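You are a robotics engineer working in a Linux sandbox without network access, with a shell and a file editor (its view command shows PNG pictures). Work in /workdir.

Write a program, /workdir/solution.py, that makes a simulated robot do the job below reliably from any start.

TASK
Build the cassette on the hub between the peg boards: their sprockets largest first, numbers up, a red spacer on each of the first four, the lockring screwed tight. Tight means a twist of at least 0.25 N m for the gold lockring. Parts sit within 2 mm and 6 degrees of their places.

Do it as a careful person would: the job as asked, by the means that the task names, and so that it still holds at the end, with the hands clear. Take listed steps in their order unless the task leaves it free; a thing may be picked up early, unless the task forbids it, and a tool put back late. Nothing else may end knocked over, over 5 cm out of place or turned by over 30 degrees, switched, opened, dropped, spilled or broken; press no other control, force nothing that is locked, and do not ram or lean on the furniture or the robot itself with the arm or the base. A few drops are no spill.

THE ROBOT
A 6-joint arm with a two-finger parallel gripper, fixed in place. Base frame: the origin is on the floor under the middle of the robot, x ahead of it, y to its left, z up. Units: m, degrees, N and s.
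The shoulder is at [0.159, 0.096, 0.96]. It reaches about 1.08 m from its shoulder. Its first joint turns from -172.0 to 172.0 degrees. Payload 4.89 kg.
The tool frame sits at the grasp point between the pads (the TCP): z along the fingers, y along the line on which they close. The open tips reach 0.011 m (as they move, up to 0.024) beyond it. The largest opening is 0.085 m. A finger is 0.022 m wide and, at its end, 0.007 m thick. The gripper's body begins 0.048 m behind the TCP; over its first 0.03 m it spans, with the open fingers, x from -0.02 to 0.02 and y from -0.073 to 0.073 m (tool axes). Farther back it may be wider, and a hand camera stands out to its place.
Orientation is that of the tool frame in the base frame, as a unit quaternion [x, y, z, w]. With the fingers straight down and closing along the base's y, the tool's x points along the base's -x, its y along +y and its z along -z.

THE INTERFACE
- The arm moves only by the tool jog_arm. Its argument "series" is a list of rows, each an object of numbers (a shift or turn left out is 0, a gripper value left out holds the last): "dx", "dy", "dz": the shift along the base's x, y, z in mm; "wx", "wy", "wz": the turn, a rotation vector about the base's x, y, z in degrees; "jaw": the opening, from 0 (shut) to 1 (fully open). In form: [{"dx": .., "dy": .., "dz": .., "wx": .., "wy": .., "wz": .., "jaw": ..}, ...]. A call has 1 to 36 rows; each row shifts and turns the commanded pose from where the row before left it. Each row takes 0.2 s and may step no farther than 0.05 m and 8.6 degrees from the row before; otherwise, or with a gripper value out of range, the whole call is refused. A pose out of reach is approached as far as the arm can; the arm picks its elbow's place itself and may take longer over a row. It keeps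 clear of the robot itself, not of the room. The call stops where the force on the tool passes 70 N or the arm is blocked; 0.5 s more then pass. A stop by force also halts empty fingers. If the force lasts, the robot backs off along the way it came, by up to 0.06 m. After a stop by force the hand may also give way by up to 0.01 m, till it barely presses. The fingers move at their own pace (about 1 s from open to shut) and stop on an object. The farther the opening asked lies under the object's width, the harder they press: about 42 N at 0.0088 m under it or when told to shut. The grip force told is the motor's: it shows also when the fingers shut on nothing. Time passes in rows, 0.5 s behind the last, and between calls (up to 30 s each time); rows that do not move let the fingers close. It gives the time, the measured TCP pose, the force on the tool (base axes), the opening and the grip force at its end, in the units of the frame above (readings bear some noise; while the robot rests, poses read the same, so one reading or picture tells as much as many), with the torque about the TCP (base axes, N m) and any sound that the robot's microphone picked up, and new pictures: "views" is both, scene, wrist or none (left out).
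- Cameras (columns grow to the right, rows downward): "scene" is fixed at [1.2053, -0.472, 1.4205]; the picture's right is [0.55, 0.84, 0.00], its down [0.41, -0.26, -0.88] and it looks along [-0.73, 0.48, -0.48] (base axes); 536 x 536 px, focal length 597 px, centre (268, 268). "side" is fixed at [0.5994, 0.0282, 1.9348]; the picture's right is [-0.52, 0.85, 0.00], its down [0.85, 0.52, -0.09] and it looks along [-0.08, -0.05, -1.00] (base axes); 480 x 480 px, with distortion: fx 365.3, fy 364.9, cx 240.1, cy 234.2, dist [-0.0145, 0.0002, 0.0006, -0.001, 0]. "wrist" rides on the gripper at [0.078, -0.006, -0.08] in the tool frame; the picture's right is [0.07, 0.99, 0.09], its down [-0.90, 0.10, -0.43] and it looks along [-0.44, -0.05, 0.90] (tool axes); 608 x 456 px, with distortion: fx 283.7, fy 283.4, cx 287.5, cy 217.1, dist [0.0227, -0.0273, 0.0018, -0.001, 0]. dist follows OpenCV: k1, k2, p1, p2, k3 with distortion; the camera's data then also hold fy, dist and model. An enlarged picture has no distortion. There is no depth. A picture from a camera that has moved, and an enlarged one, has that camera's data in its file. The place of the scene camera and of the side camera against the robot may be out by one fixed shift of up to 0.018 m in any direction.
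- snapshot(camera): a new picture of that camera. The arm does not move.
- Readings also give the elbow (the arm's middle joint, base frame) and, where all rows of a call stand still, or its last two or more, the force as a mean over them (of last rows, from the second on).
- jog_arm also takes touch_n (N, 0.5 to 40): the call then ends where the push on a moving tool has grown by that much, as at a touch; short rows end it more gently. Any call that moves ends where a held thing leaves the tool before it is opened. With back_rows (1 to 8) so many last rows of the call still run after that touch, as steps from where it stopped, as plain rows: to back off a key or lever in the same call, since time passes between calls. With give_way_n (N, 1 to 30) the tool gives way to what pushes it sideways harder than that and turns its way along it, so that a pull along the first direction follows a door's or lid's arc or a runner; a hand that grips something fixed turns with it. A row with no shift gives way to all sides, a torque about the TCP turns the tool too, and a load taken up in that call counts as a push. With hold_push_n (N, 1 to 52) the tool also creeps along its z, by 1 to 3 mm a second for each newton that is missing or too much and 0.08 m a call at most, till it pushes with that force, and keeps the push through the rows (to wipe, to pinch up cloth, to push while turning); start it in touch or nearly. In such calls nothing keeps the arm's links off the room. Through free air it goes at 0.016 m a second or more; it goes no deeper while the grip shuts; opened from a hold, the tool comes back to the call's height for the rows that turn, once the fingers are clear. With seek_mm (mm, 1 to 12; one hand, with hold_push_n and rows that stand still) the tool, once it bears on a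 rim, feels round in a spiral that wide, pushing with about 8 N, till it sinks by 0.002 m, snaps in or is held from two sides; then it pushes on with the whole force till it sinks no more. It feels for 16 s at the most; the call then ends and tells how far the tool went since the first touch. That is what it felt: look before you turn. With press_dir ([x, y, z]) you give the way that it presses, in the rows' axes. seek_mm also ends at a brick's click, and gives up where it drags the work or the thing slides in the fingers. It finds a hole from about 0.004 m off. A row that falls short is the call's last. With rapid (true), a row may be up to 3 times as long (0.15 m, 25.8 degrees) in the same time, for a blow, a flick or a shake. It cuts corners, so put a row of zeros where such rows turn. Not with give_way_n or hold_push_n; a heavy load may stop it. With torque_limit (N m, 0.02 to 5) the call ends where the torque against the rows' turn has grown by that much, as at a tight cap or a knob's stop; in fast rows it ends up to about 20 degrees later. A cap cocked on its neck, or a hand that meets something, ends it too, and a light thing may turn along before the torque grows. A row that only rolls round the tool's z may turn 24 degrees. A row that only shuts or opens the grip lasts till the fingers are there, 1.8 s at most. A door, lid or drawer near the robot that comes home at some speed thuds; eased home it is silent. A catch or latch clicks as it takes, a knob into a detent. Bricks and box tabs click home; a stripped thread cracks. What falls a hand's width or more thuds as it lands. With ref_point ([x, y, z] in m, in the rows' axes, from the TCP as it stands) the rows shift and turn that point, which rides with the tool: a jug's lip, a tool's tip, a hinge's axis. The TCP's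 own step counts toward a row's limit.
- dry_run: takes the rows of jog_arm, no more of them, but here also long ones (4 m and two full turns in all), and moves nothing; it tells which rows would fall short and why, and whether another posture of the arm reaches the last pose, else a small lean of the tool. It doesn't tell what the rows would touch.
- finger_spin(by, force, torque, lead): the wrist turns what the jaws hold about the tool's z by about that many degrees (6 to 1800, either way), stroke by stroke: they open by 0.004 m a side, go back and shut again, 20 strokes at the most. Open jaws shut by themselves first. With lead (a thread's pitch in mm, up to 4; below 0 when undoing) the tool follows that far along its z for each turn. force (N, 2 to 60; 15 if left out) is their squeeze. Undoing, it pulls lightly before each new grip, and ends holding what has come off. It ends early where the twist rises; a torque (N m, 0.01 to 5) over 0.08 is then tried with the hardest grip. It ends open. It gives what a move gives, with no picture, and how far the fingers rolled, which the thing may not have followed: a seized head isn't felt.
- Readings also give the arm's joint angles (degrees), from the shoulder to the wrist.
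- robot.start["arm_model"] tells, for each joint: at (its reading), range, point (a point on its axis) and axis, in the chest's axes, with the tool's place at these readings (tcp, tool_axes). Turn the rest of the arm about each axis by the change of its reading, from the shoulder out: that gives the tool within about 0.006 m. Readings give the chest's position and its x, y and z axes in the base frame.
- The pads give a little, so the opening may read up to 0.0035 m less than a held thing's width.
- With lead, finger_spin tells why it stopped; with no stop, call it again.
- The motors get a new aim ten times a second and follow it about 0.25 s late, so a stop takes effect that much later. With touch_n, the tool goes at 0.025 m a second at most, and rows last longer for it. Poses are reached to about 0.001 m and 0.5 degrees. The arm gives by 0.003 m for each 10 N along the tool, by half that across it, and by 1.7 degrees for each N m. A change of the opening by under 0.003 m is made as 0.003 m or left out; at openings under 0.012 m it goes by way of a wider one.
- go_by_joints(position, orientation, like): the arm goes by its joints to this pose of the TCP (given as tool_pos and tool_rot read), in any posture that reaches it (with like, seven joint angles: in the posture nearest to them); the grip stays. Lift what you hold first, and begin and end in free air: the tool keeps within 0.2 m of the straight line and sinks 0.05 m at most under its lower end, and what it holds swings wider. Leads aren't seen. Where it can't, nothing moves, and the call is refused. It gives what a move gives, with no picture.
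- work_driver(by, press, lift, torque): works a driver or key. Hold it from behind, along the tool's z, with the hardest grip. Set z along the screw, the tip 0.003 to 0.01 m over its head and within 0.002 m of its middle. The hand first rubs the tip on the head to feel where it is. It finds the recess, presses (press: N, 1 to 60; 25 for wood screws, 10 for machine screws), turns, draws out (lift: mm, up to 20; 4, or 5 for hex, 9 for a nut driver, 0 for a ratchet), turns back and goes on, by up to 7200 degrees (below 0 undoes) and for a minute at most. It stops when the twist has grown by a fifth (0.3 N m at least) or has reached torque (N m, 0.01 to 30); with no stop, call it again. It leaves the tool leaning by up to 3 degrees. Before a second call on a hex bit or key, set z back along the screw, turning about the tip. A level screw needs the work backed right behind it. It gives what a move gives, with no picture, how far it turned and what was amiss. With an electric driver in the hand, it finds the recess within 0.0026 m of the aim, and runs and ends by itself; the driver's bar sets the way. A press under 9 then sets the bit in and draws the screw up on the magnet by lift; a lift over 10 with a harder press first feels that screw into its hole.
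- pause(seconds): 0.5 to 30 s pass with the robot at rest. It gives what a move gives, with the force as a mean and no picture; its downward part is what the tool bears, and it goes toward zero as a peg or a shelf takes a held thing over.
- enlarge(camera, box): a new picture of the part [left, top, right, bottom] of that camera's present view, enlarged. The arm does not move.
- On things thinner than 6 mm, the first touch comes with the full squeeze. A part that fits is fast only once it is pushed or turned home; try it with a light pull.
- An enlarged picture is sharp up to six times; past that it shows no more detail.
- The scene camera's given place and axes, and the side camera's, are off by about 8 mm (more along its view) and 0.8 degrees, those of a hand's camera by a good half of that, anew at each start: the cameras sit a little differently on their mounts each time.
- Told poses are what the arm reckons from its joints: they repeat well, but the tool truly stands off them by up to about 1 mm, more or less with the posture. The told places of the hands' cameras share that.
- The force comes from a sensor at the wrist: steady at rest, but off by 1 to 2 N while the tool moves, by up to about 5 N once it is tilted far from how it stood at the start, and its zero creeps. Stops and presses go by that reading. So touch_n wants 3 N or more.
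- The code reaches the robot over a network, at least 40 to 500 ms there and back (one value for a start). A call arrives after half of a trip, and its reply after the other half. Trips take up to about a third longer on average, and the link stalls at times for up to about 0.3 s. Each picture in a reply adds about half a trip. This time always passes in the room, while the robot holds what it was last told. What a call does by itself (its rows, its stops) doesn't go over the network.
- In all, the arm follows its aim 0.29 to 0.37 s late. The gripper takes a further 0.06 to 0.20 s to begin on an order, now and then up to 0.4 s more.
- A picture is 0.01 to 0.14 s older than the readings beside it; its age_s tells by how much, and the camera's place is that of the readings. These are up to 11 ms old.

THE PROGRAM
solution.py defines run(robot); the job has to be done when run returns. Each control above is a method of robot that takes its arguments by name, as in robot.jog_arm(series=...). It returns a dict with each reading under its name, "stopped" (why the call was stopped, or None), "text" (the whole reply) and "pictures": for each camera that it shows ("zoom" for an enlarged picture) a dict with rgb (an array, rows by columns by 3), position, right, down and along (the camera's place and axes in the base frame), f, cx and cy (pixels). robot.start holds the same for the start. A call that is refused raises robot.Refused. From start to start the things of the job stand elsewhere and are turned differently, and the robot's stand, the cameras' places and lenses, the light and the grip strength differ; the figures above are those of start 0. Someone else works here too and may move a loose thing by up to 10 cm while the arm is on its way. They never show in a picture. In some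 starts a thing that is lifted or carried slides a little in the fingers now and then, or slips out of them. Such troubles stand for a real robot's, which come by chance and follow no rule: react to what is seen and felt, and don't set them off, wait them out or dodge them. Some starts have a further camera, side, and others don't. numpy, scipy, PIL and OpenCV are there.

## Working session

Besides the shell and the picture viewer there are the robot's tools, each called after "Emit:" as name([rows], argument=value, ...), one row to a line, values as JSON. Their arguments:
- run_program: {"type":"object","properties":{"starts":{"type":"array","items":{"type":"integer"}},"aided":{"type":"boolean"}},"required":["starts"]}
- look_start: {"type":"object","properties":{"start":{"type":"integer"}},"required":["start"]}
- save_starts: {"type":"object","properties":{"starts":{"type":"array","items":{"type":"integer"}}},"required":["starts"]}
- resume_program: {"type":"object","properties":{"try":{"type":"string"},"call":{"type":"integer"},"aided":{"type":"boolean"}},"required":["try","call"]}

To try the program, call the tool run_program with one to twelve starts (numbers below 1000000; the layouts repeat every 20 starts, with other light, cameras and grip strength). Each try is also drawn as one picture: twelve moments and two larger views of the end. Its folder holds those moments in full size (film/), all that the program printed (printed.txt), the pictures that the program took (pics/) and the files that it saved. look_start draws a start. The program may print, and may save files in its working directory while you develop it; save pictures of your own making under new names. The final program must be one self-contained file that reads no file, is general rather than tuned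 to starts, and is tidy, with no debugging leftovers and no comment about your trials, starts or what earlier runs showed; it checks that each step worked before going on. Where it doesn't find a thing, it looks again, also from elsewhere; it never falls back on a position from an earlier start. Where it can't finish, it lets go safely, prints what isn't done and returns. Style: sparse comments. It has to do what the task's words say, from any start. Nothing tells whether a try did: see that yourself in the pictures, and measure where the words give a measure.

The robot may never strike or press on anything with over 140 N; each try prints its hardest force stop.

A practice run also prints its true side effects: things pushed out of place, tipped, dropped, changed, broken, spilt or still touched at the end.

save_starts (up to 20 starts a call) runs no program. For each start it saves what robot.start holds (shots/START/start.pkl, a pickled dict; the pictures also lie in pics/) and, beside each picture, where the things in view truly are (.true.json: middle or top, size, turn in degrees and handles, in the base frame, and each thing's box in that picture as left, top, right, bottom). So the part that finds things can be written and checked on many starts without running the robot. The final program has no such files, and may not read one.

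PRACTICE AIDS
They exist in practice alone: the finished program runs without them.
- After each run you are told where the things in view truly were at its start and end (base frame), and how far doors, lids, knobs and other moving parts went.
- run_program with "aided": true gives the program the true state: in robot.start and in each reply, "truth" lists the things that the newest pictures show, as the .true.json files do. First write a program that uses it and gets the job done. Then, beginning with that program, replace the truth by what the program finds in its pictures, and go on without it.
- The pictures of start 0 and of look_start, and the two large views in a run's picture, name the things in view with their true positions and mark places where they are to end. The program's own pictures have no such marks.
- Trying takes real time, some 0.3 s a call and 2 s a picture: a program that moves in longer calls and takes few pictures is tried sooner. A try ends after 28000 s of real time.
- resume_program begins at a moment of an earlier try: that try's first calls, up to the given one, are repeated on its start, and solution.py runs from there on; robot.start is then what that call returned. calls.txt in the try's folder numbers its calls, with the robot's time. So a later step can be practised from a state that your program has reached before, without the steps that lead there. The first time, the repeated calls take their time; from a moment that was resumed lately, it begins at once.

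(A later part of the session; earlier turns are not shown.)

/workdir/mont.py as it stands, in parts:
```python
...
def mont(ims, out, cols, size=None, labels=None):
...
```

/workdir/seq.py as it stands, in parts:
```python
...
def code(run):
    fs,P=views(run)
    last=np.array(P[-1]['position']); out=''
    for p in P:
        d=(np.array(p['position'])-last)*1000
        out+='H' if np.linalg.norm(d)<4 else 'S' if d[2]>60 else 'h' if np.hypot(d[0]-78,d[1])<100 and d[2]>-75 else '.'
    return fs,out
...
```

Emit:
run_program(starts=[86,87,89,90,92,93,94,95,96,97,98,99])

```text
start 86: the program ran to its end; ended at 658 s after 277 calls; force stops 0; side effects: none; picture: runs/034_start86/film.png
truly, at the start (base frame, m): twenty-one tooth sprocket middle [0.71, 0.15, 0.936], turned -90.0 degrees; red cassette spacer middle [0.594, 0.082, 0.91], turned 114.0 degrees; nineteen tooth sprocket middle [0.74, -0.375, 0.936], turned 58.0 degrees; red cassette spacer middle [0.58, 0.001, 0.91], turned 81.0 degrees; seventeen tooth sprocket middle [0.696, 0.019, 0.909], turned 100.0 degrees; red cassette spacer middle [0.633, -0.217, 0.91], turned 66.0 degrees; fifteen tooth sprocket middle [0.735, -0.247, 0.909], turned -70.0 degrees; red cassette spacer middle [0.628, -0.297, 0.91], turned -53.0 degrees; thirteen tooth sprocket middle [0.6, 0.16, 0.909], turned 79.0 degrees; eleven tooth sprocket middle [0.632, -0.382, 0.911], turned -104.0 degrees; gold lockring middle [0.589, -0.128, 0.895], turned -142.0 degrees; peg board middle [0.685, -0.3, 0.914], turned -90.0 degrees; peg board middle [0.647, 0.076, 0.914], turned -96.0 degrees
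truly, at the end (base frame, m): twenty-one tooth sprocket middle [0.689, -0.11, 0.966], turned -89.0 degrees; red cassette spacer middle [0.689, -0.11, 0.979], turned 112.0 degrees; nineteen tooth sprocket middle [0.689, -0.11, 0.971], turned 31.0 degrees; red cassette spacer middle [0.689, -0.11, 0.984], turned 81.0 degrees; seventeen tooth sprocket middle [0.689, -0.11, 0.976], turned 111.0 degrees; red cassette spacer middle [0.689, -0.11, 0.968], turned 75.0 degrees; fifteen tooth sprocket middle [0.689, -0.11, 0.982], turned -89.0 degrees; red cassette spacer middle [0.689, -0.11, 0.974], turned -50.0 degrees; thirteen tooth sprocket middle [0.689, -0.11, 0.987], turned 71.0 degrees; eleven tooth sprocket middle [0.689, -0.11, 0.99], turned -89.0 degrees; gold lockring middle [0.689, -0.11, 0.995], turned -153.0 degrees; peg board middle [0.647, 0.079, 0.914], turned -97.0 degrees; peg board middle [0.681, -0.302, 0.914], turned -89.0 degrees; greasy chain middle [0.861, -0.176, 0.894], turned -179.0 degrees; greasy cog middle [0.858, -0.046, 0.892], turned -159.0 degrees; greasy cog middle [0.855, 0.054, 0.893], turned -179.0 degrees
truly, parts that move: rim gauge arm turns from 0 (shut) to 60 (open) degrees: 60 at the start, 60 to 60 on the way, 60 at the end; spares fourth drawer slides from 0 (shut) to 420 (open) mm: 50.6 at the start, 50.6 to 50.6 on the way, 50.6 at the end; hub bearing slides from 0 (shut) to 8 (open) mm: 0 at the start, 0 to 0 on the way, 0 at the end
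The cassette is built and its lockring tightened to 0.33 N m.

start 87: the program ran to its end; ended at 749 s after 289 calls; force stops 0; side effects: none; picture: runs/034_start87/film.png
truly, at the start (base frame, m): twenty-one tooth sprocket middle [0.667, -0.322, 0.92], turned 118.0 degrees; red cassette spacer middle [0.453, 0.127, 0.893], turned -87.0 degrees; nineteen tooth sprocket middle [0.52, 0.253, 0.92], turned 93.0 degrees; red cassette spacer middle [0.49, 0.053, 0.893], turned -65.0 degrees; seventeen tooth sprocket middle [0.625, -0.2, 0.893], turned -49.0 degrees; red cassette spacer middle [0.515, -0.203, 0.893], turned 96.0 degrees; fifteen tooth sprocket middle [0.571, 0.13, 0.893], turned -59.0 degrees; red cassette spacer middle [0.536, -0.278, 0.893], turned 101.0 degrees; thirteen tooth sprocket middle [0.42, 0.207, 0.893], turned 128.0 degrees; eleven tooth sprocket middle [0.562, -0.356, 0.894], turned -68.0 degrees; gold lockring middle [0.46, -0.075, 0.879], turned 119.0 degrees; rim gauge arm middle [0.694, 0.305, 1.009], turned to 60.0 degrees (shut 0.0, open 60.0); peg board middle [0.504, 0.156, 0.897], turned -64.0 degrees; bare wheel middle [0.801, 0.425, 1.21], turned to -0.0 degrees (shut 0.0, open 360.0)
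truly, at the end (base frame, m): twenty-one tooth sprocket middle [0.555, -0.046, 0.949], turned 123.0 degrees; red cassette spacer middle [0.555, -0.046, 0.963], turned -87.0 degrees; nineteen tooth sprocket middle [0.555, -0.046, 0.955], turned 123.0 degrees; red cassette spacer middle [0.555, -0.046, 0.968], turned -67.0 degrees; seventeen tooth sprocket middle [0.555, -0.046, 0.96], turned -37.0 degrees; red cassette spacer middle [0.555, -0.046, 0.952], turned 97.0 degrees; fifteen tooth sprocket middle [0.555, -0.047, 0.965], turned -37.0 degrees; red cassette spacer middle [0.555, -0.046, 0.957], turned 104.0 degrees; thirteen tooth sprocket middle [0.554, -0.046, 0.971], turned 123.0 degrees; eleven tooth sprocket middle [0.554, -0.047, 0.974], turned -77.0 degrees; gold lockring middle [0.555, -0.046, 0.979], turned -116.0 degrees; peg board middle [0.5, 0.157, 0.897], turned -65.0 degrees; greasy cog middle [0.706, 0.052, 0.876], turned -146.0 degrees; greasy chain middle [0.736, -0.075, 0.878], turned -166.0 degrees; peg board middle [0.59, -0.266, 0.897], turned -73.0 degrees; greasy cog middle [0.682, 0.149, 0.876], turned -166.0 degrees
truly, parts that move: rim gauge arm turns from 0 (shut) to 60 (open) degrees: 60 at the start, 60 to 60 on the way, 60 at the end; bare wheel turns from 0 (shut) to 360 (open) degrees: -0 at the start, -0 to -0 on the way, -0 at the end; wax pot switch turns from -24 (shut) to 24 (open) degrees: -24 at the start, -24 to -24 on the way, -24 at the end
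The cassette is built and its lockring tightened to 0.33 N m.

start 89: the program ran to its end; ended at 806 s after 307 calls; force stops 0; side effects: none; picture: runs/034_start89/film.png
truly, at the start (base frame, m): twenty-one tooth sprocket middle [0.658, -0.13, 0.939], turned -102.0 degrees; red cassette spacer middle [0.534, -0.19, 0.912], turned -102.0 degrees; nineteen tooth sprocket middle [0.552, -0.676, 0.939], turned -110.0 degrees; red cassette spacer middle [0.517, -0.268, 0.912], turned -102.0 degrees; seventeen tooth sprocket middle [0.63, -0.261, 0.912], turned -102.0 degrees; red cassette spacer middle [0.505, -0.486, 0.912], turned -110.0 degrees; fifteen tooth sprocket middle [0.597, -0.55, 0.912], turned -110.0 degrees; red cassette spacer middle [0.478, -0.56, 0.912], turned -110.0 degrees; thirteen tooth sprocket middle [0.551, -0.108, 0.912], turned -102.0 degrees; eleven tooth sprocket middle [0.45, -0.64, 0.913], turned -110.0 degrees; gold lockring middle [0.503, -0.369, 0.898], turned -76.0 degrees; peg board middle [0.588, -0.196, 0.916], turned -102.0 degrees; rim gauge arm middle [0.85, -0.114, 1.027], turned to 60.0 degrees (shut 0.0, open 60.0); greasy cog middle [0.783, -0.255, 0.895], turned 172.0 degrees; greasy cog middle [0.77, -0.354, 0.895], turned 12.0 degrees
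truly, at the end (base frame, m): twenty-one tooth sprocket middle [0.593, -0.39, 0.969], turned -98.0 degrees; red cassette spacer middle [0.593, -0.39, 0.983], turned -106.0 degrees; nineteen tooth sprocket middle [0.593, -0.391, 0.974], turned -98.0 degrees; red cassette spacer middle [0.593, -0.39, 0.988], turned -106.0 degrees; seventeen tooth sprocket middle [0.593, -0.39, 0.98], turned -99.0 degrees; red cassette spacer middle [0.593, -0.39, 0.972], turned -106.0 degrees; fifteen tooth sprocket middle [0.593, -0.39, 0.985], turned -98.0 degrees; red cassette spacer middle [0.593, -0.39, 0.977], turned -106.0 degrees; thirteen tooth sprocket middle [0.593, -0.391, 0.991], turned -98.0 degrees; eleven tooth sprocket middle [0.593, -0.39, 0.994], turned -97.0 degrees; gold lockring middle [0.593, -0.391, 0.999], turned -156.0 degrees; peg board middle [0.528, -0.583, 0.916], turned -110.0 degrees; peg board middle [0.589, -0.197, 0.916], turned -102.0 degrees; greasy chain middle [0.752, -0.483, 0.896], turned 172.0 degrees; greasy cog middle [0.77, -0.354, 0.895], turned 12.0 degrees; greasy cog middle [0.783, -0.255, 0.895], turned 172.0 degrees
truly, parts that move: rim gauge arm turns from 0 (shut) to 60 (open) degrees: 60 at the start, 60 to 60 on the way, 60 at the end; spares top drawer slides from 0 (shut) to 420 (open) mm: 56.7 at the start, 56.7 to 56.7 on the way, 56.7 at the end; spares fourth drawer slides from 0 (shut) to 420 (open) mm: 53.3 at the start, 53.3 to 53.3 on the way, 53.3 at the end
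The cassette is built and its lockring tightened to 0.33 N m.

start 90: the program ran to its end; ended at 724 s after 278 calls; force stops 0; side effects: none; picture: runs/034_start90/film.png
truly, at the start (base frame, m): twenty-one tooth sprocket middle [0.579, 0.044, 0.927], turned 114.0 degrees; red cassette spacer middle [0.472, -0.037, 0.9], turned 104.0 degrees; nineteen tooth sprocket middle [0.585, -0.534, 0.927], turned 55.0 degrees; red cassette spacer middle [0.482, -0.521, 0.9], turned -119.0 degrees; seventeen tooth sprocket middle [0.58, -0.088, 0.9], turned 106.0 degrees; red cassette spacer middle [0.514, -0.359, 0.9], turned -90.0 degrees; fifteen tooth sprocket middle [0.607, -0.409, 0.9], turned 96.0 degrees; red cassette spacer middle [0.499, -0.435, 0.9], turned 89.0 degrees; thirteen tooth sprocket middle [0.468, 0.043, 0.9], turned -94.0 degrees; eleven tooth sprocket middle [0.47, -0.115, 0.901], turned 105.0 degrees; gold lockring middle [0.484, -0.259, 0.886], turned 174.0 degrees; peg board middle [0.524, -0.036, 0.904], turned -90.0 degrees; rim gauge arm middle [0.777, 0.074, 1.016], turned to 60.0 degrees (shut 0.0, open 60.0)
truly, at the end (base frame, m): twenty-one tooth sprocket middle [0.575, -0.245, 0.956], turned 113.0 degrees; red cassette spacer middle [0.575, -0.245, 0.975], turned 105.0 degrees; nineteen tooth sprocket middle [0.575, -0.245, 0.961], turned 33.0 degrees; red cassette spacer middle [0.575, -0.245, 0.969], turned -120.0 degrees; seventeen tooth sprocket middle [0.575, -0.245, 0.967], turned 112.0 degrees; red cassette spacer middle [0.575, -0.245, 0.959], turned -89.0 degrees; fifteen tooth sprocket middle [0.575, -0.245, 0.972], turned 112.0 degrees; red cassette spacer middle [0.575, -0.245, 0.964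], turned 88.0 degrees; thirteen tooth sprocket middle [0.575, -0.245, 0.977], turned -88.0 degrees; eleven tooth sprocket middle [0.575, -0.245, 0.981], turned 112.0 degrees; gold lockring middle [0.575, -0.245, 0.985], turned -110.0 degrees; peg board middle [0.546, -0.45, 0.904], turned -100.0 degrees; peg board middle [0.526, -0.033, 0.904], turned -90.0 degrees; greasy cog middle [0.742, -0.177, 0.883], turned -157.0 degrees; greasy chain middle [0.748, -0.306, 0.885], turned -177.0 degrees; greasy cog middle [0.737, -0.077, 0.883], turned -177.0 degrees
truly, parts that move: rim gauge arm turns from 0 (shut) to 60 (open) degrees: 60 at the start, 60 to 60 on the way, 60 at the end; bare wheel turns from 0 (shut) to 360 (open) degrees: -0 at the start, -0 to -0 on the way, -0 at the end; spares fourth drawer slides from 0 (shut) to 420 (open) mm: 82.2 at the start, 82.2 to 82.2 on the way, 82.2 at the end
The cassette is built and its lockring tightened to 0.33 N m.

start 92: the program ran to its end; ended at 738 s after 286 calls; force stops 0; side effects: none; picture: runs/034_start92/film.png
truly, at the start (base frame, m): twenty-one tooth sprocket middle [0.578, 0.156, 0.925], turned 91.0 degrees; red cassette spacer middle [0.493, -0.02, 0.898], turned -86.0 degrees; nineteen tooth sprocket middle [0.599, 0.027, 0.898], turned 135.0 degrees; red cassette spacer middle [0.537, -0.483, 0.898], turned -73.0 degrees; seventeen tooth sprocket middle [0.636, -0.341, 0.898], turned 95.0 degrees; red cassette spacer middle [0.523, -0.325, 0.898], turned -79.0 degrees; fifteen tooth sprocket middle [0.641, -0.477, 0.925], turned 77.0 degrees; red cassette spacer middle [0.529, -0.403, 0.898], turned -69.0 degrees; thirteen tooth sprocket middle [0.469,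 0.14, 0.898], turned -45.0 degrees; eleven tooth sprocket middle [0.486, 0.057, 0.899], turned -46.0 degrees; gold lockring middle [0.531, -0.09, 0.884], turned 158.0 degrees; peg board middle [0.584, -0.401, 0.902], turned -87.0 degrees; greasy chain middle [0.763, -0.225, 0.883], turned -173.0 degrees; greasy cog middle [0.747, -0.096, 0.882], turned 27.0 degrees; peg board middle [0.535, 0.069, 0.902], turned -81.0 degrees; greasy cog middle [0.735, 0.003, 0.881], turned -173.0 degrees
truly, at the end (base frame, m): twenty-one tooth sprocket middle [0.586, -0.177, 0.954], turned 117.0 degrees; red cassette spacer middle [0.586, -0.176, 0.972], turned -85.0 degrees; nineteen tooth sprocket middle [0.586, -0.176, 0.959], turned 116.0 degrees; red cassette spacer middle [0.586, -0.176, 0.962], turned -77.0 degrees; seventeen tooth sprocket middle [0.586, -0.177, 0.964], turned 117.0 degrees; red cassette spacer middle [0.586, -0.176, 0.956], turned -73.0 degrees; fifteen tooth sprocket middle [0.586, -0.176, 0.97], turned 76.0 degrees; red cassette spacer middle [0.586, -0.176, 0.967], turned -64.0 degrees; thirteen tooth sprocket middle [0.586, -0.176, 0.975], turned -44.0 degrees; eleven tooth sprocket middle [0.586, -0.176, 0.978], turned -44.0 degrees; gold lockring middle [0.586, -0.176, 0.983], turned -12.0 degrees; greasy cog middle [0.747, -0.096, 0.882], turned 27.0 degrees; peg board middle [0.585, -0.404, 0.902], turned -86.0 degrees; greasy chain middle [0.763, -0.225, 0.883], turned -173.0 degrees; peg board middle [0.537, 0.071, 0.902], turned -81.0 degrees; greasy cog middle [0.735, 0.003, 0.881], turned -173.0 degrees
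truly, parts that move: rim gauge arm turns from 0 (shut) to 60 (open) degrees: 60 at the start, 60 to 60 on the way, 60 at the end; bare wheel turns from 0 (shut) to 360 (open) degrees: -0 at the start, -0 to -0 on the way, -0 at the end; hub bearing slides from 0 (shut) to 7 (open) mm: 0 at the start, 0 to 0 on the way, 0 at the end
The cassette is built and its lockring tightened to 0.33 N m.

start 93: the program ran to its end; ended at 842 s after 309 calls; force stops 0; side effects: none; picture: runs/034_start93/film.png
truly, at the start (base frame, m): twenty-one tooth sprocket middle [0.605, 0.172, 0.934], turned 117.0 degrees; red cassette spacer middle [0.508, 0.085, 0.908], turned 98.0 degrees; nineteen tooth sprocket middle [0.56, -0.425, 0.934], turned 58.0 degrees; red cassette spacer middle [0.516, 0.005, 0.908], turned 78.0 degrees; seventeen tooth sprocket middle [0.618, 0.048, 0.907], turned 76.0 degrees; red cassette spacer middle [0.461, -0.387, 0.908], turned -122.0 degrees; fifteen tooth sprocket middle [0.611, -0.307, 0.907], turned -124.0 degrees; red cassette spacer middle [0.492, -0.309, 0.908], turned -119.0 degrees; thirteen tooth sprocket middle [0.499, 0.159, 0.907], turned 74.0 degrees; eleven tooth sprocket middle [0.516, -0.245, 0.909], turned 94.0 degrees; gold lockring middle [0.481, -0.127, 0.894], turned -40.0 degrees; peg board middle [0.559, 0.091, 0.912], turned -83.0 degrees; rim gauge arm middle [0.806, 0.149, 1.024], turned to 60.0 degrees (shut 0.0, open 60.0); greasy cog middle [0.753, 0.002, 0.891], turned 178.0 degrees
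truly, at the end (base frame, m): twenty-one tooth sprocket middle [0.577, -0.152, 0.963], turned 108.0 degrees; red cassette spacer middle [0.577, -0.152, 0.97], turned 105.0 degrees; nineteen tooth sprocket middle [0.577, -0.152, 0.968], turned 28.0 degrees; red cassette spacer middle [0.577, -0.152, 0.976], turned 74.0 degrees; seventeen tooth sprocket middle [0.577, -0.151, 0.973], turned 68.0 degrees; red cassette spacer middle [0.577, -0.152, 0.981], turned -124.0 degrees; fifteen tooth sprocket middle [0.577, -0.152, 0.978], turned -132.0 degrees; red cassette spacer middle [0.577, -0.152, 0.965], turned -113.0 degrees; thirteen tooth sprocket middle [0.577, -0.152, 0.983], turned 68.0 degrees; eleven tooth sprocket middle [0.577, -0.152, 0.987], turned 68.0 degrees; gold lockring middle [0.577, -0.152, 0.992], turned 173.0 degrees; peg board middle [0.539, -0.335, 0.912], turned -112.0 degrees; greasy cog middle [0.749, -0.098, 0.891], turned -162.0 degrees; greasy chain middle [0.745, -0.228, 0.893], turned 178.0 degrees; peg board middle [0.561, 0.09, 0.912], turned -84.0 degrees; greasy cog middle [0.753, 0.002, 0.891], turned 178.0 degrees
truly, parts that move: rim gauge arm turns from 0 (shut) to 60 (open) degrees: 60 at the start, 60 to 60 on the way, 60 at the end; rim gauge feeler slides from 0 (shut) to 6 (open) mm: -0 at the start, -0 to -0 on the way, -0 at the end
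The cassette is built and its lockring tightened to 0.33 N m.

start 94: the program ran to its end; ended at 731 s after 294 calls; force stops 0; side effects: none; picture: runs/034_start94/film.png
truly, at the start (base frame, m): twenty-one tooth sprocket middle [0.635, -0.493, 0.938], turned -91.0 degrees; red cassette spacer middle [0.478, 0.077, 0.911], turned 62.0 degrees; nineteen tooth sprocket middle [0.586, 0.154, 0.938], turned -86.0 degrees; red cassette spacer middle [0.467, 0.001, 0.911], turned 114.0 degrees; seventeen tooth sprocket middle [0.617, -0.358, 0.91], turned 93.0 degrees; red cassette spacer middle [0.503, -0.346, 0.911], turned 114.0 degrees; fifteen tooth sprocket middle [0.576, 0.021, 0.91], turned 89.0 degrees; red cassette spacer middle [0.533, -0.51, 0.911], turned 104.0 degrees; thirteen tooth sprocket middle [0.477, 0.16, 0.91], turned 102.0 degrees; eleven tooth sprocket middle [0.517, -0.422, 0.912], turned -49.0 degrees; gold lockring middle [0.539, -0.088, 0.896], turned -152.0 degrees; peg board middle [0.57, -0.422, 0.915], turned -80.0 degrees; greasy chain middle [0.735, -0.233, 0.895], turned -176.0 degrees; greasy cog middle [0.725, -0.104, 0.893], turned -156.0 degrees; bare chain middle [0.747, -0.403, 0.895], turned -106.0 degrees; greasy cog middle [0.718, -0.004, 0.893], turned -176.0 degrees
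truly, at the end (base frame, m): twenty-one tooth sprocket middle [0.56, -0.176, 0.968], turned -86.0 degrees; red cassette spacer middle [0.56, -0.176, 0.981], turned 63.0 degrees; nineteen tooth sprocket middle [0.56, -0.176, 0.973], turned -86.0 degrees; red cassette spacer middle [0.56, -0.176, 0.986], turned 112.0 degrees; seventeen tooth sprocket middle [0.56, -0.176, 0.978], turned 114.0 degrees; red cassette spacer middle [0.56, -0.176, 0.97], turned 111.0 degrees; fifteen tooth sprocket middle [0.56, -0.176, 0.984], turned 76.0 degrees; red cassette spacer middle [0.56, -0.176, 0.976], turned 106.0 degrees; thirteen tooth sprocket middle [0.56, -0.176, 0.989], turned 114.0 degrees; eleven tooth sprocket middle [0.56, -0.176, 0.993], turned -46.0 degrees; gold lockring middle [0.56, -0.176, 0.997], turned -116.0 degrees; greasy cog middle [0.725, -0.104, 0.893], turned -156.0 degrees; greasy chain middle [0.735, -0.233, 0.895], turned -176.0 degrees; peg board middle [0.571, -0.421, 0.915], turned -81.0 degrees; peg board middle [0.527, 0.079, 0.915], turned -94.0 degrees; greasy cog middle [0.718, -0.004, 0.893], turned -176.0 degrees
truly, parts that move: rim gauge arm turns from 0 (shut) to 60 (open) degrees: 60 at the start, 60 to 60 on the way, 60 at the end; ultrasonic bath start key slides from 0 (shut) to 3 (open) mm: -0 at the start, -0 to -0 on the way, -0 at the end; rim gauge feeler slides from 0 (shut) to 6 (open) mm: -0 at the start, -0 to -0 on the way, -0 at the end; hub bearing slides from 0 (shut) to 8 (open) mm: 0 at the start, 0 to 0 on the way, 0 at the end; spares top drawer slides from 0 (shut) to 420 (open) mm: 0 at the start, 0 to 0 on the way, 0 at the end
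The cassette is built and its lockring tightened to 0.33 N m.

start 95: the program ran to its end; ended at 743 s after 324 calls; force stops 0; side effects: none; picture: runs/034_start95/film.png
truly, at the start (base frame, m): twenty-one tooth sprocket middle [0.66, -0.063, 0.929], turned -68.0 degrees; red cassette spacer middle [0.55, -0.15, 0.902], turned -96.0 degrees; nineteen tooth sprocket middle [0.569, -0.656, 0.929], turned -122.0 degrees; red cassette spacer middle [0.555, -0.228, 0.902], turned 99.0 degrees; seventeen tooth sprocket middle [0.624, -0.529, 0.902], turned -109.0 degrees; red cassette spacer middle [0.469, -0.614, 0.902], turned 60.0 degrees; fifteen tooth sprocket middle [0.662, -0.19, 0.902], turned 109.0 degrees; red cassette spacer middle [0.529, -0.463, 0.902], turned -134.0 degrees; thirteen tooth sprocket middle [0.552, -0.064, 0.902], turned -81.0 degrees; eleven tooth sprocket middle [0.5, -0.532, 0.903], turned -114.0 degrees; gold lockring middle [0.473, -0.379, 0.888], turned -162.0 degrees; peg board middle [0.608, -0.142, 0.906], turned -87.0 degrees
truly, at the end (base frame, m): twenty-one tooth sprocket middle [0.598, -0.327, 0.959], turned -55.0 degrees; red cassette spacer middle [0.598, -0.327, 0.972], turned -98.0 degrees; nineteen tooth sprocket middle [0.597, -0.327, 0.964], turned -136.0 degrees; red cassette spacer middle [0.598, -0.327, 0.977], turned 112.0 degrees; seventeen tooth sprocket middle [0.598, -0.327, 0.969], turned -96.0 degrees; red cassette spacer middle [0.598, -0.327, 0.967], turned 60.0 degrees; fifteen tooth sprocket middle [0.598, -0.327, 0.975], turned 104.0 degrees; red cassette spacer middle [0.598, -0.327, 0.961], turned -133.0 degrees; thirteen tooth sprocket middle [0.598, -0.327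, 0.98], turned -56.0 degrees; eleven tooth sprocket middle [0.598, -0.327, 0.984], turned -96.0 degrees; gold lockring middle [0.598, -0.327, 0.988], turned 91.0 degrees; peg board middle [0.605, -0.143, 0.906], turned -88.0 degrees; peg board middle [0.549, -0.559, 0.906], turned -112.0 degrees; greasy cog middle [0.773, -0.284, 0.885], turned -166.0 degrees; greasy chain middle [0.803, -0.422, 0.887], turned -159.0 degrees; greasy cog middle [0.782, -0.184, 0.886], turned 174.0 degrees
truly, parts that move: rim gauge arm turns from 0 (shut) to 60 (open) degrees: 60 at the start, 60 to 60 on the way, 60 at the end; ultrasonic bath start key slides from 0 (shut) to 3 (open) mm: -0 at the start, -0 to -0 on the way, -0 at the end; bare wheel turns from 0 (shut) to 360 (open) degrees: -0 at the start, -0 to -0 on the way, -0 at the end; spares fourth drawer slides from 0 (shut) to 420 (open) mm: 0 at the start, 0 to 0 on the way, 0 at the end; hub bearing slides from 0 (shut) to 7 (open) mm: 0 at the start, 0 to 0 on the way, 0 at the end
The cassette is built and its lockring tightened to 0.33 N m.

start 96: the program ran to its end; ended at 841 s after 309 calls; force stops 0; side effects: none; picture: runs/034_start96/film.png
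truly, at the start (base frame, m): twenty-one tooth sprocket middle [0.742, 0.076, 0.924], turned -78.0 degrees; red cassette spacer middle [0.65, -0.02, 0.899], turned -85.0 degrees; nineteen tooth sprocket middle [0.764, -0.051, 0.898], turned -70.0 degrees; red cassette spacer middle [0.662, -0.091, 0.899], turned 93.0 degrees; seventeen tooth sprocket middle [0.68, -0.438, 0.898], turned 108.0 degrees; red cassette spacer middle [0.581, -0.409, 0.899], turned -92.0 degrees; fifteen tooth sprocket middle [0.684, -0.557, 0.924], turned -81.0 degrees; red cassette spacer middle [0.578, -0.484, 0.899], turned -87.0 degrees; thirteen tooth sprocket middle [0.637, 0.06, 0.898], turned 110.0 degrees; eleven tooth sprocket middle [0.578, -0.557, 0.9], turned 110.0 degrees; gold lockring middle [0.579, -0.193, 0.885], turned 74.0 degrees
truly, at the end (base frame, m): twenty-one tooth sprocket middle [0.689, -0.234, 0.952], turned -89.0 degrees; red cassette spacer middle [0.689, -0.234, 0.959], turned -85.0 degrees; nineteen tooth sprocket middle [0.689, -0.234, 0.957], turned -88.0 degrees; red cassette spacer middle [0.689, -0.234, 0.964], turned 92.0 degrees; seventeen tooth sprocket middle [0.689, -0.234, 0.962], turned 110.0 degrees; red cassette spacer middle [0.689, -0.234, 0.954], turned -92.0 degrees; fifteen tooth sprocket middle [0.689, -0.234, 0.967], turned -88.0 degrees; red cassette spacer middle [0.689, -0.234, 0.969], turned -85.0 degrees; thirteen tooth sprocket middle [0.69, -0.234, 0.972], turned 111.0 degrees; eleven tooth sprocket middle [0.689, -0.234, 0.975], turned 111.0 degrees; gold lockring middle [0.689, -0.234, 0.979], turned 149.0 degrees; greasy chain middle [0.861, -0.3, 0.884], turned -179.0 degrees; greasy cog middle [0.858, -0.17, 0.882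], turned -159.0 degrees; peg board middle [0.701, -0.006, 0.902], turned -81.0 degrees; peg board middle [0.631, -0.486, 0.902], turned -90.0 degrees; greasy cog middle [0.856, -0.071, 0.883], turned -179.0 degrees
truly, parts that move: rim gauge arm turns from 0 (shut) to 60 (open) degrees: 60 at the start, 60 to 60 on the way, 60 at the end; spares top drawer slides from 0 (shut) to 420 (open) mm: 0 at the start, 0 to 0 on the way, 0 at the end
The cassette is built and its lockring tightened to 0.33 N m.

start 97: the program ran to its end; ended at 697 s after 292 calls; force stops 0; side effects: none; picture: runs/034_start97/film.png
truly, at the start (base frame, m): twenty-one tooth sprocket middle [0.657, -0.318, 0.94], turned 131.0 degrees; red cassette spacer middle [0.452, 0.147, 0.913], turned 100.0 degrees; nineteen tooth sprocket middle [0.57, 0.116, 0.912], turned -132.0 degrees; red cassette spacer middle [0.466, 0.072, 0.913], turned 80.0 degrees; seventeen tooth sprocket middle [0.548, 0.254, 0.94], turned -109.0 degrees; red cassette spacer middle [0.566, -0.14, 0.913], turned 104.0 degrees; fifteen tooth sprocket middle [0.67, -0.182, 0.912], turned 102.0 degrees; red cassette spacer middle [0.555, -0.219, 0.913], turned 99.0 degrees; thirteen tooth sprocket middle [0.442, 0.231, 0.912], turned -59.0 degrees; eleven tooth sprocket middle [0.548, -0.303, 0.914], turned 69.0 degrees; gold lockring middle [0.51, -0.078, 0.898], turned -172.0 degrees; peg board middle [0.509, 0.164, 0.916], turned -81.0 degrees; rim gauge arm middle [0.742, 0.311, 1.028], turned to 60.0 degrees (shut 0.0, open 60.0)
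truly, at the end (base frame, m): twenty-one tooth sprocket middle [0.595, -0.037, 0.969], turned 123.0 degrees; red cassette spacer middle [0.595, -0.037, 0.983], turned 105.0 degrees; nineteen tooth sprocket middle [0.595, -0.037, 0.975], turned -118.0 degrees; red cassette spacer middle [0.595, -0.037, 0.988], turned 77.0 degrees; seventeen tooth sprocket middle [0.595, -0.037, 0.98], turned -118.0 degrees; red cassette spacer middle [0.595, -0.037, 0.972], turned 105.0 degrees; fifteen tooth sprocket middle [0.595, -0.037, 0.985], turned 122.0 degrees; red cassette spacer middle [0.595, -0.037, 0.977], turned 104.0 degrees; thirteen tooth sprocket middle [0.595, -0.037, 0.991], turned -38.0 degrees; eleven tooth sprocket middle [0.595, -0.037, 0.994], turned 82.0 degrees; gold lockring middle [0.595, -0.037, 0.999], turned 80.0 degrees; peg board middle [0.507, 0.162, 0.916], turned -80.0 degrees; peg board middle [0.612, -0.231, 0.916], turned -97.0 degrees; greasy cog middle [0.749, 0.058, 0.895], turned -148.0 degrees; greasy cog middle [0.727, 0.155, 0.895], turned 12.0 degrees; greasy chain middle [0.819, -0.057, 0.897], turned -162.0 degrees
truly, parts that move: rim gauge arm turns from 0 (shut) to 60 (open) degrees: 60 at the start, 60 to 60 on the way, 60 at the end; bare wheel turns from 0 (shut) to 360 (open) degrees: -0 at the start, -0 to -0 on the way, -0 at the end; spares top drawer slides from 0 (shut) to 420 (open) mm: 0 at the start, 0 to 0 on the way, 0 at the end
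The cassette is built and its lockring tightened to 0.33 N m.

start 98: the program ran to its end; ended at 878 s after 333 calls; force stops 0; side effects: none; picture: runs/034_start98/film.png
truly, at the start (base frame, m): twenty-one tooth sprocket middle [0.597, 0.136, 0.931], turned -65.0 degrees; red cassette spacer middle [0.526, 0.032, 0.906], turned 105.0 degrees; nineteen tooth sprocket middle [0.667, -0.455, 0.931], turned -94.0 degrees; red cassette spacer middle [0.562, -0.468, 0.906], turned 108.0 degrees; seventeen tooth sprocket middle [0.637, 0.018, 0.905], turned 95.0 degrees; red cassette spacer middle [0.55, -0.042, 0.906], turned 99.0 degrees; fifteen tooth sprocket middle [0.658, -0.329, 0.905], turned 123.0 degrees; red cassette spacer middle [0.56, -0.383, 0.906], turned -53.0 degrees; thirteen tooth sprocket middle [0.498, 0.103, 0.905], turned 123.0 degrees; eleven tooth sprocket middle [0.553, -0.309, 0.907], turned -76.0 degrees; gold lockring middle [0.531, -0.211, 0.892], turned 40.0 degrees; peg board middle [0.61, -0.387, 0.909], turned -85.0 degrees
truly, at the end (base frame, m): twenty-one tooth sprocket middle [0.623, -0.201, 0.96], turned -83.0 degrees; red cassette spacer middle [0.623, -0.201, 0.972], turned 106.0 degrees; nineteen tooth sprocket middle [0.623, -0.201, 0.965], turned -43.0 degrees; red cassette spacer middle [0.623, -0.201, 0.967], turned 104.0 degrees; seventeen tooth sprocket middle [0.623, -0.201, 0.97], turned 117.0 degrees; red cassette spacer middle [0.622, -0.201, 0.977], turned 100.0 degrees; fifteen tooth sprocket middle [0.623, -0.201, 0.975], turned -162.0 degrees; red cassette spacer middle [0.623, -0.201, 0.962], turned -50.0 degrees; thirteen tooth sprocket middle [0.623, -0.201, 0.98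], turned 117.0 degrees; eleven tooth sprocket middle [0.623, -0.201, 0.983], turned -83.0 degrees; gold lockring middle [0.623, -0.201, 0.988], turned 38.0 degrees; greasy cog middle [0.73, -0.133, 0.89], turned -136.0 degrees; peg board middle [0.611, -0.383, 0.909], turned -87.0 degrees; peg board middle [0.571, 0.049, 0.909], turned -71.0 degrees; greasy chain middle [0.843, -0.274, 0.892], turned 148.0 degrees; bare chain middle [0.82, -0.419, 0.892], turned -103.0 degrees
truly, parts that move: rim gauge arm turns from 0 (shut) to 60 (open) degrees: 60 at the start, 60 to 60 on the way, 60 at the end; spares top drawer slides from 0 (shut) to 420 (open) mm: 71 at the start, 71 to 71 on the way, 71 at the end
The cassette is built and its lockring tightened to 0.33 N m.

start 99: the program ran to its end; ended at 673 s after 282 calls; force stops 0; side effects: none; picture: runs/034_start99/film.png
truly, at the start (base frame, m): twenty-one tooth sprocket middle [0.714, -0.092, 0.928], turned -136.0 degrees; red cassette spacer middle [0.592, -0.144, 0.902], turned -106.0 degrees; nineteen tooth sprocket middle [0.55, -0.674, 0.928], turned 116.0 degrees; red cassette spacer middle [0.447, -0.671, 0.902], turned -88.0 degrees; seventeen tooth sprocket middle [0.683, -0.217, 0.901], turned 112.0 degrees; red cassette spacer middle [0.454, -0.515, 0.902], turned -92.0 degrees; fifteen tooth sprocket middle [0.556, -0.544, 0.901], turned 105.0 degrees; red cassette spacer middle [0.445, -0.589, 0.902], turned -102.0 degrees; thirteen tooth sprocket middle [0.613, -0.067, 0.901], turned 91.0 degrees; eleven tooth sprocket middle [0.576, -0.213, 0.903], turned 50.0 degrees; gold lockring middle [0.488, -0.42, 0.888], turned 133.0 degrees; peg board middle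 [0.645, -0.153, 0.906], turned -106.0 degrees; rim gauge arm middle [0.876, -0.129, 1.018], turned to 60.0 degrees (shut 0.0, open 60.0)
truly, at the end (base frame, m): twenty-one tooth sprocket middle [0.589, -0.373, 0.956], turned -144.0 degrees; red cassette spacer middle [0.589, -0.373, 0.974], turned -105.0 degrees; nineteen tooth sprocket middle [0.589, -0.373, 0.961], turned 95.0 degrees; red cassette spacer middle [0.589, -0.374, 0.959], turned -86.0 degrees; seventeen tooth sprocket middle [0.589, -0.373, 0.966], turned 95.0 degrees; red cassette spacer middle [0.589, -0.373, 0.964], turned -93.0 degrees; fifteen tooth sprocket middle [0.589, -0.373, 0.971], turned 94.0 degrees; red cassette spacer middle [0.589, -0.373, 0.969], turned -107.0 degrees; thirteen tooth sprocket middle [0.589, -0.374, 0.976], turned 95.0 degrees; eleven tooth sprocket middle [0.589, -0.374, 0.98], turned 56.0 degrees; gold lockring middle [0.589, -0.373, 0.984], turned -68.0 degrees; greasy chain middle [0.698, -0.477, 0.887], turned 106.0 degrees; peg board middle [0.502, -0.596, 0.906], turned -92.0 degrees; peg board middle [0.645, -0.15, 0.906], turned -105.0 degrees; greasy cog middle [0.805, -0.375, 0.886], turned -177.0 degrees; greasy cog middle [0.793, -0.261, 0.885], turned 166.0 degrees
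truly, parts that move: rim gauge arm turns from 0 (shut) to 60 (open) degrees: 60 at the start, 60 to 60 on the way, 60 at the end; ultrasonic bath start key slides from 0 (shut) to 3 (open) mm: -0 at the start, -0 to -0 on the way, -0 at the end; rim gauge feeler slides from 0 (shut) to 6 (open) mm: -0 at the start, -0 to -0 on the way, -0 at the end; spares top drawer slides from 0 (shut) to 420 (open) mm: 53.1 at the start, 53.1 to 53.1 on the way, 53.1 at the end; spares fourth drawer slides from 0 (shut) to 420 (open) mm: 70.3 at the start, 70.3 to 70.3 on the way, 70.3 at the end
The cassette is built and its lockring tightened to 0.33 N m.
```

```bash
cd /workdir && md5sum solution.py final_c.py && python3 seq.py 034 && ls runs/ | tail -20 && cat seq.py && cat mont.py
```

```text
58b73c3cd4e4194f770eff1ad1f184b6  solution.py
58b73c3cd4e4194f770eff1ad1f184b6  final_c.py
034_start86 92 SSSSSSSSSSSSS...hhH...hhH...hhH...hhH...hhH...hhH...hhH...hhH...hhH...hhH...hhHHH
034_start87 92 SSSSSSSSSSSSS...hhH...hhH...hhH...hhH...hhH...hhH...hhH...hhH...hhH...hhH...hhHHH
034_start89 103 SSSSSSSSSSSSSSS...hhH...hhH...hhH...hhH...hhH...hhH...hhH...hhH...hhH...hhhhH..HhhSS...hhHHH
034_start90 94 hhSSSSSSSSSSSSSS...hhH...hhH...hhH...hhH...hhH...hhH...hhH...hhH...hhH...hhH...hhHH
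034_start92 94 hSSSSSSSSSSSSSS...hhH...hhH...hhH...hhH...hhH...hhH...hhH...hhH...hhH...hhH...hhHHH
034_start93 103 hSSSSSSSSSSSSSS...hhH...hhH...hhH...hhH...hhH...hhH...hhHHhhSSSSSS...hhH...hhH...hhH...hhHHH
034_start94 93 SSSSSSSSSSSSSS...hhH...hhH...hhH...hhH...hhH...hhH...hhH...hhH...hhH...hhH...hhHHH
034_start95 111 hSSSSSSSSSSSSSSS...hhhhhhH...hhH...hhH...hhH...hhH...hhH...hhH...hhH...hhH...hhhhhhhhhhhhhhH...hhHHH
034_start96 104 hSSSSSSSSSSSSSS...hhH...hhH...hhH...hhH...hhH...hhH...hhHHhhSSSSSSS...hhH...hhH...hhH...hhHHH
034_start97 98 hhSSSSSSSSSSSSS...hhH...hhH...hhH...hhH...hhH...hhH...hhH...hhH...hhhhH...hhhhH...hhHHH
034_start98 111 hSSSSSSSSSSSSSSS...hhH...hhH...HhhSS...hhH...hhH...hhH...hhH.....H...hhH...hhhhH...hhhhhhhhH...hhHHH
034_start99 93 SSSSSSSSSSSSSS...hhH...hhH...hhH...hhH...hhH...hhH...hhH...hhH...hhH...hhH...hhHHH
028_start85
028_start88
028_start91
029_start82
030_start62
031_start82
032_start82
033_start62
034_start86
034_start87
034_start89
034_start90
034_start92
034_start93
034_start94
034_start95
034_start96
034_start97
034_start98
034_start99
import sys,glob,json,numpy as np
def views(run):
    fs=sorted(glob.glob(f'runs/{run}/pics/*_zoom.json'),key=lambda f:int(f.split('/')[-1].split('_')[0]))
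    return fs,[json.load(open(f)) for f in fs]
def code(run):
    fs,P=views(run)
    last=np.array(P[-1]['position']); out=''
    for p in P:
        d=(np.array(p['position'])-last)*1000
        out+='H' if np.linalg.norm(d)<4 else 'S' if d[2]>60 else 'h' if np.hypot(d[0]-78,d[1])<100 and d[2]>-75 else '.'
    return fs,out
if __name__=='__main__':
    for d in sorted(glob.glob(f'runs/{sys.argv[1]}*')):
        fs,o=code(d[5:]); print(d[5:],len(o),o[11:])
import sys, cv2, numpy as np
def mont(ims, out, cols, size=None, labels=None):
    if size: ims=[cv2.resize(i,None,fx=size/max(i.shape[:2]),fy=size/max(i.shape[:2]),interpolation=cv2.INTER_AREA) for i in ims]
    h=max(i.shape[0] for i in ims); w=max(i.shape[1] for i in ims)
    rows=(len(ims)+cols-1)//cols
    M=np.zeros((rows*h,cols*w,3),np.uint8)
    for k,i in enumerate(ims):
        if i.ndim==2: i=cv2.cvtColor(i,cv2.COLOR_GRAY2BGR)
        i=np.ascontiguousarray(i)
        if labels: cv2.putText(i,str(labels[k]),(3,14),0,0.5,(0,255,255),1)
        M[k//cols*h:k//cols*h+i.shape[0],k%cols*w:k%cols*w+i.shape[1]]=i
    cv2.imwrite(out,M)
if __name__=='__main__':
    out,cols,size=sys.argv[1],int(sys.argv[2]),int(sys.argv[3]); fs=sys.argv[4:]
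    mont([cv2.imread(f) for f in fs],out,cols,size or None,[f.split('/')[-1][:-4] for f in fs])
```

```bash
cd /workdir && for d in runs/034_*; do echo "== $d"; ls $d; cat $d/printed.txt; done; python3 - <<'E'
from seq import *
from mont import mont
import cv2
for s in (89,93,96,98,95,97):
    fs,o=code(f'034_start{s}')
    idx=[i for i,c in enumerate(o) if c=='H']
    ims=[cv2.imread(fs[i][:-5]+'.png') for i in idx]
    print(s,len(ims),ims[0].shape)
    mont(ims,f'view/f{s}.png',5,380,[f'{s}:{i}' for i in idx])
E
```

```text
== runs/034_start86
calls.txt
film
film.png
pics
printed.txt
solution.py
The cassette is built and its lockring tightened to 0.33 N m.
== runs/034_start87
calls.txt
film
film.png
pics
printed.txt
solution.py
The cassette is built and its lockring tightened to 0.33 N m.
== runs/034_start89
calls.txt
film
film.png
pics
printed.txt
solution.py
The cassette is built and its lockring tightened to 0.33 N m.
== runs/034_start90
calls.txt
film
film.png
pics
printed.txt
solution.py
The cassette is built and its lockring tightened to 0.33 N m.
== runs/034_start92
calls.txt
film
film.png
pics
printed.txt
solution.py
The cassette is built and its lockring tightened to 0.33 N m.
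== runs/034_start93
calls.txt
film
film.png
pics
printed.txt
solution.py
The cassette is built and its lockring tightened to 0.33 N m.
== runs/034_start94
calls.txt
film
film.png
pics
printed.txt
solution.py
The cassette is built and its lockring tightened to 0.33 N m.
== runs/034_start95
calls.txt
film
film.png
pics
printed.txt
solution.py
The cassette is built and its lockring tightened to 0.33 N m.
== runs/034_start96
calls.txt
film
film.png
pics
printed.txt
solution.py
The cassette is built and its lockring tightened to 0.33 N m.
== runs/034_start97
calls.txt
film
film.png
pics
printed.txt
solution.py
The cassette is built and its lockring tightened to 0.33 N m.
== runs/034_start98
calls.txt
film
film.png
pics
printed.txt
solution.py
The cassette is built and its lockring tightened to 0.33 N m.
== runs/034_start99
calls.txt
film
film.png
pics
printed.txt
solution.py
The cassette is built and its lockring tightened to 0.33 N m.
89 14 (454, 608, 3)
93 14 (454, 608, 3)
96 14 (454, 608, 3)
98 14 (454, 608, 3)
95 13 (454, 608, 3)
97 13 (454, 608, 3)
```

View /workdir/view/f98.png

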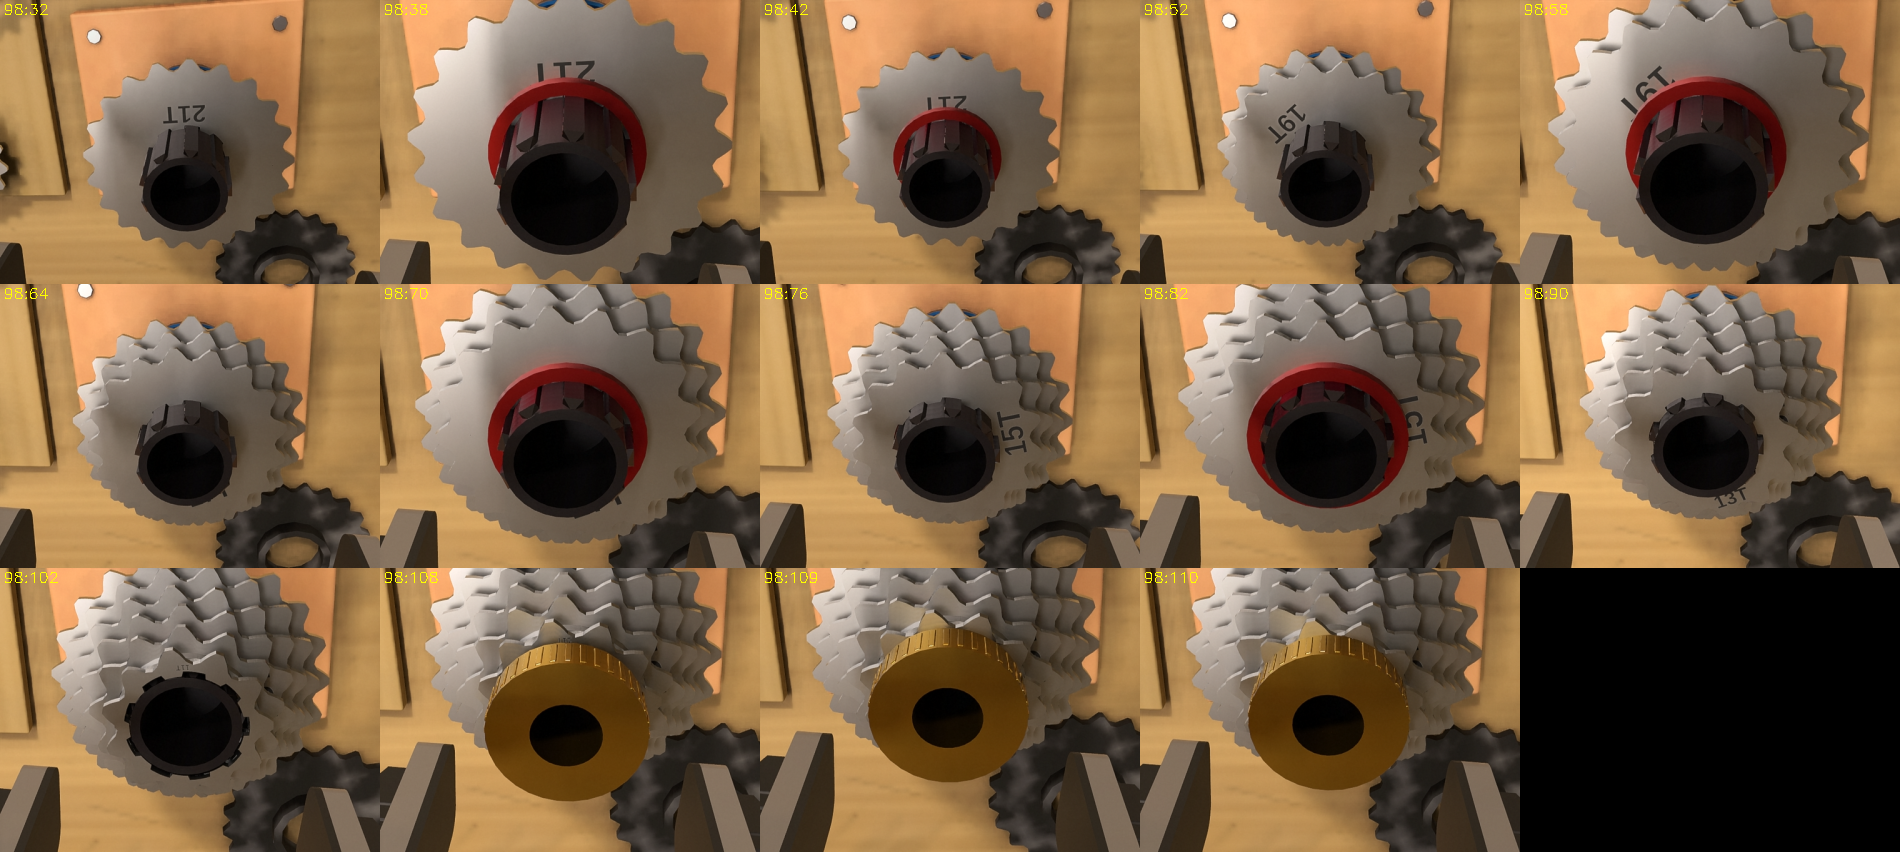

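```bash
cd /workdir && python3 - <<'E'
from seq import *
from mont import mont
import cv2
def span(s,a,b,out,cols=6,w=320):
    fs,o=code(f'034_start{s}')
    idx=list(range(a,min(b,len(fs))))
    mont([cv2.imread(fs[i][:-5]+'.png') for i in idx],out,cols,w,[f'{s}:{i}{o[i]}' for i in idx])
for s in (89,93,96,98,95):
    fs,o=code(f'034_start{s}'); print(s,[(i) for i,c in enumerate(o) if c=='H'])
span(89,78,103,'view/e89.png')
span(93,62,84,'view/e93.png')
span(96,62,85,'view/e96.png')
span(98,38,53,'view/e98a.png')
span(98,70,83,'view/e98b.png')
E
for s in 89 93 96 98 95 97; do echo == $s; grep -n -i -E "left|slip|thud|lost|leav" runs/034_start$s/calls.txt | head; done; head -5 runs/034_start98/calls.txt
```

```text
89 [31, 37, 43, 49, 55, 61, 67, 73, 79, 87, 90, 100, 101, 102]
93 [31, 37, 43, 49, 55, 61, 67, 68, 82, 88, 94, 100, 101, 102]
96 [31, 37, 43, 49, 55, 61, 67, 68, 83, 89, 95, 101, 102, 103]
98 [32, 38, 42, 52, 58, 64, 70, 76, 82, 90, 102, 108, 109, 110]
95 [36, 42, 48, 54, 60, 66, 72, 78, 84, 102, 108, 109, 110]
== 89
== 93
== 96
== 98
== 95
== 97
1 0.1 s snapshot
2 4.2 s jog_arm
3 4.3 s enlarge
4 4.6 s enlarge
5 4.9 s enlarge
```

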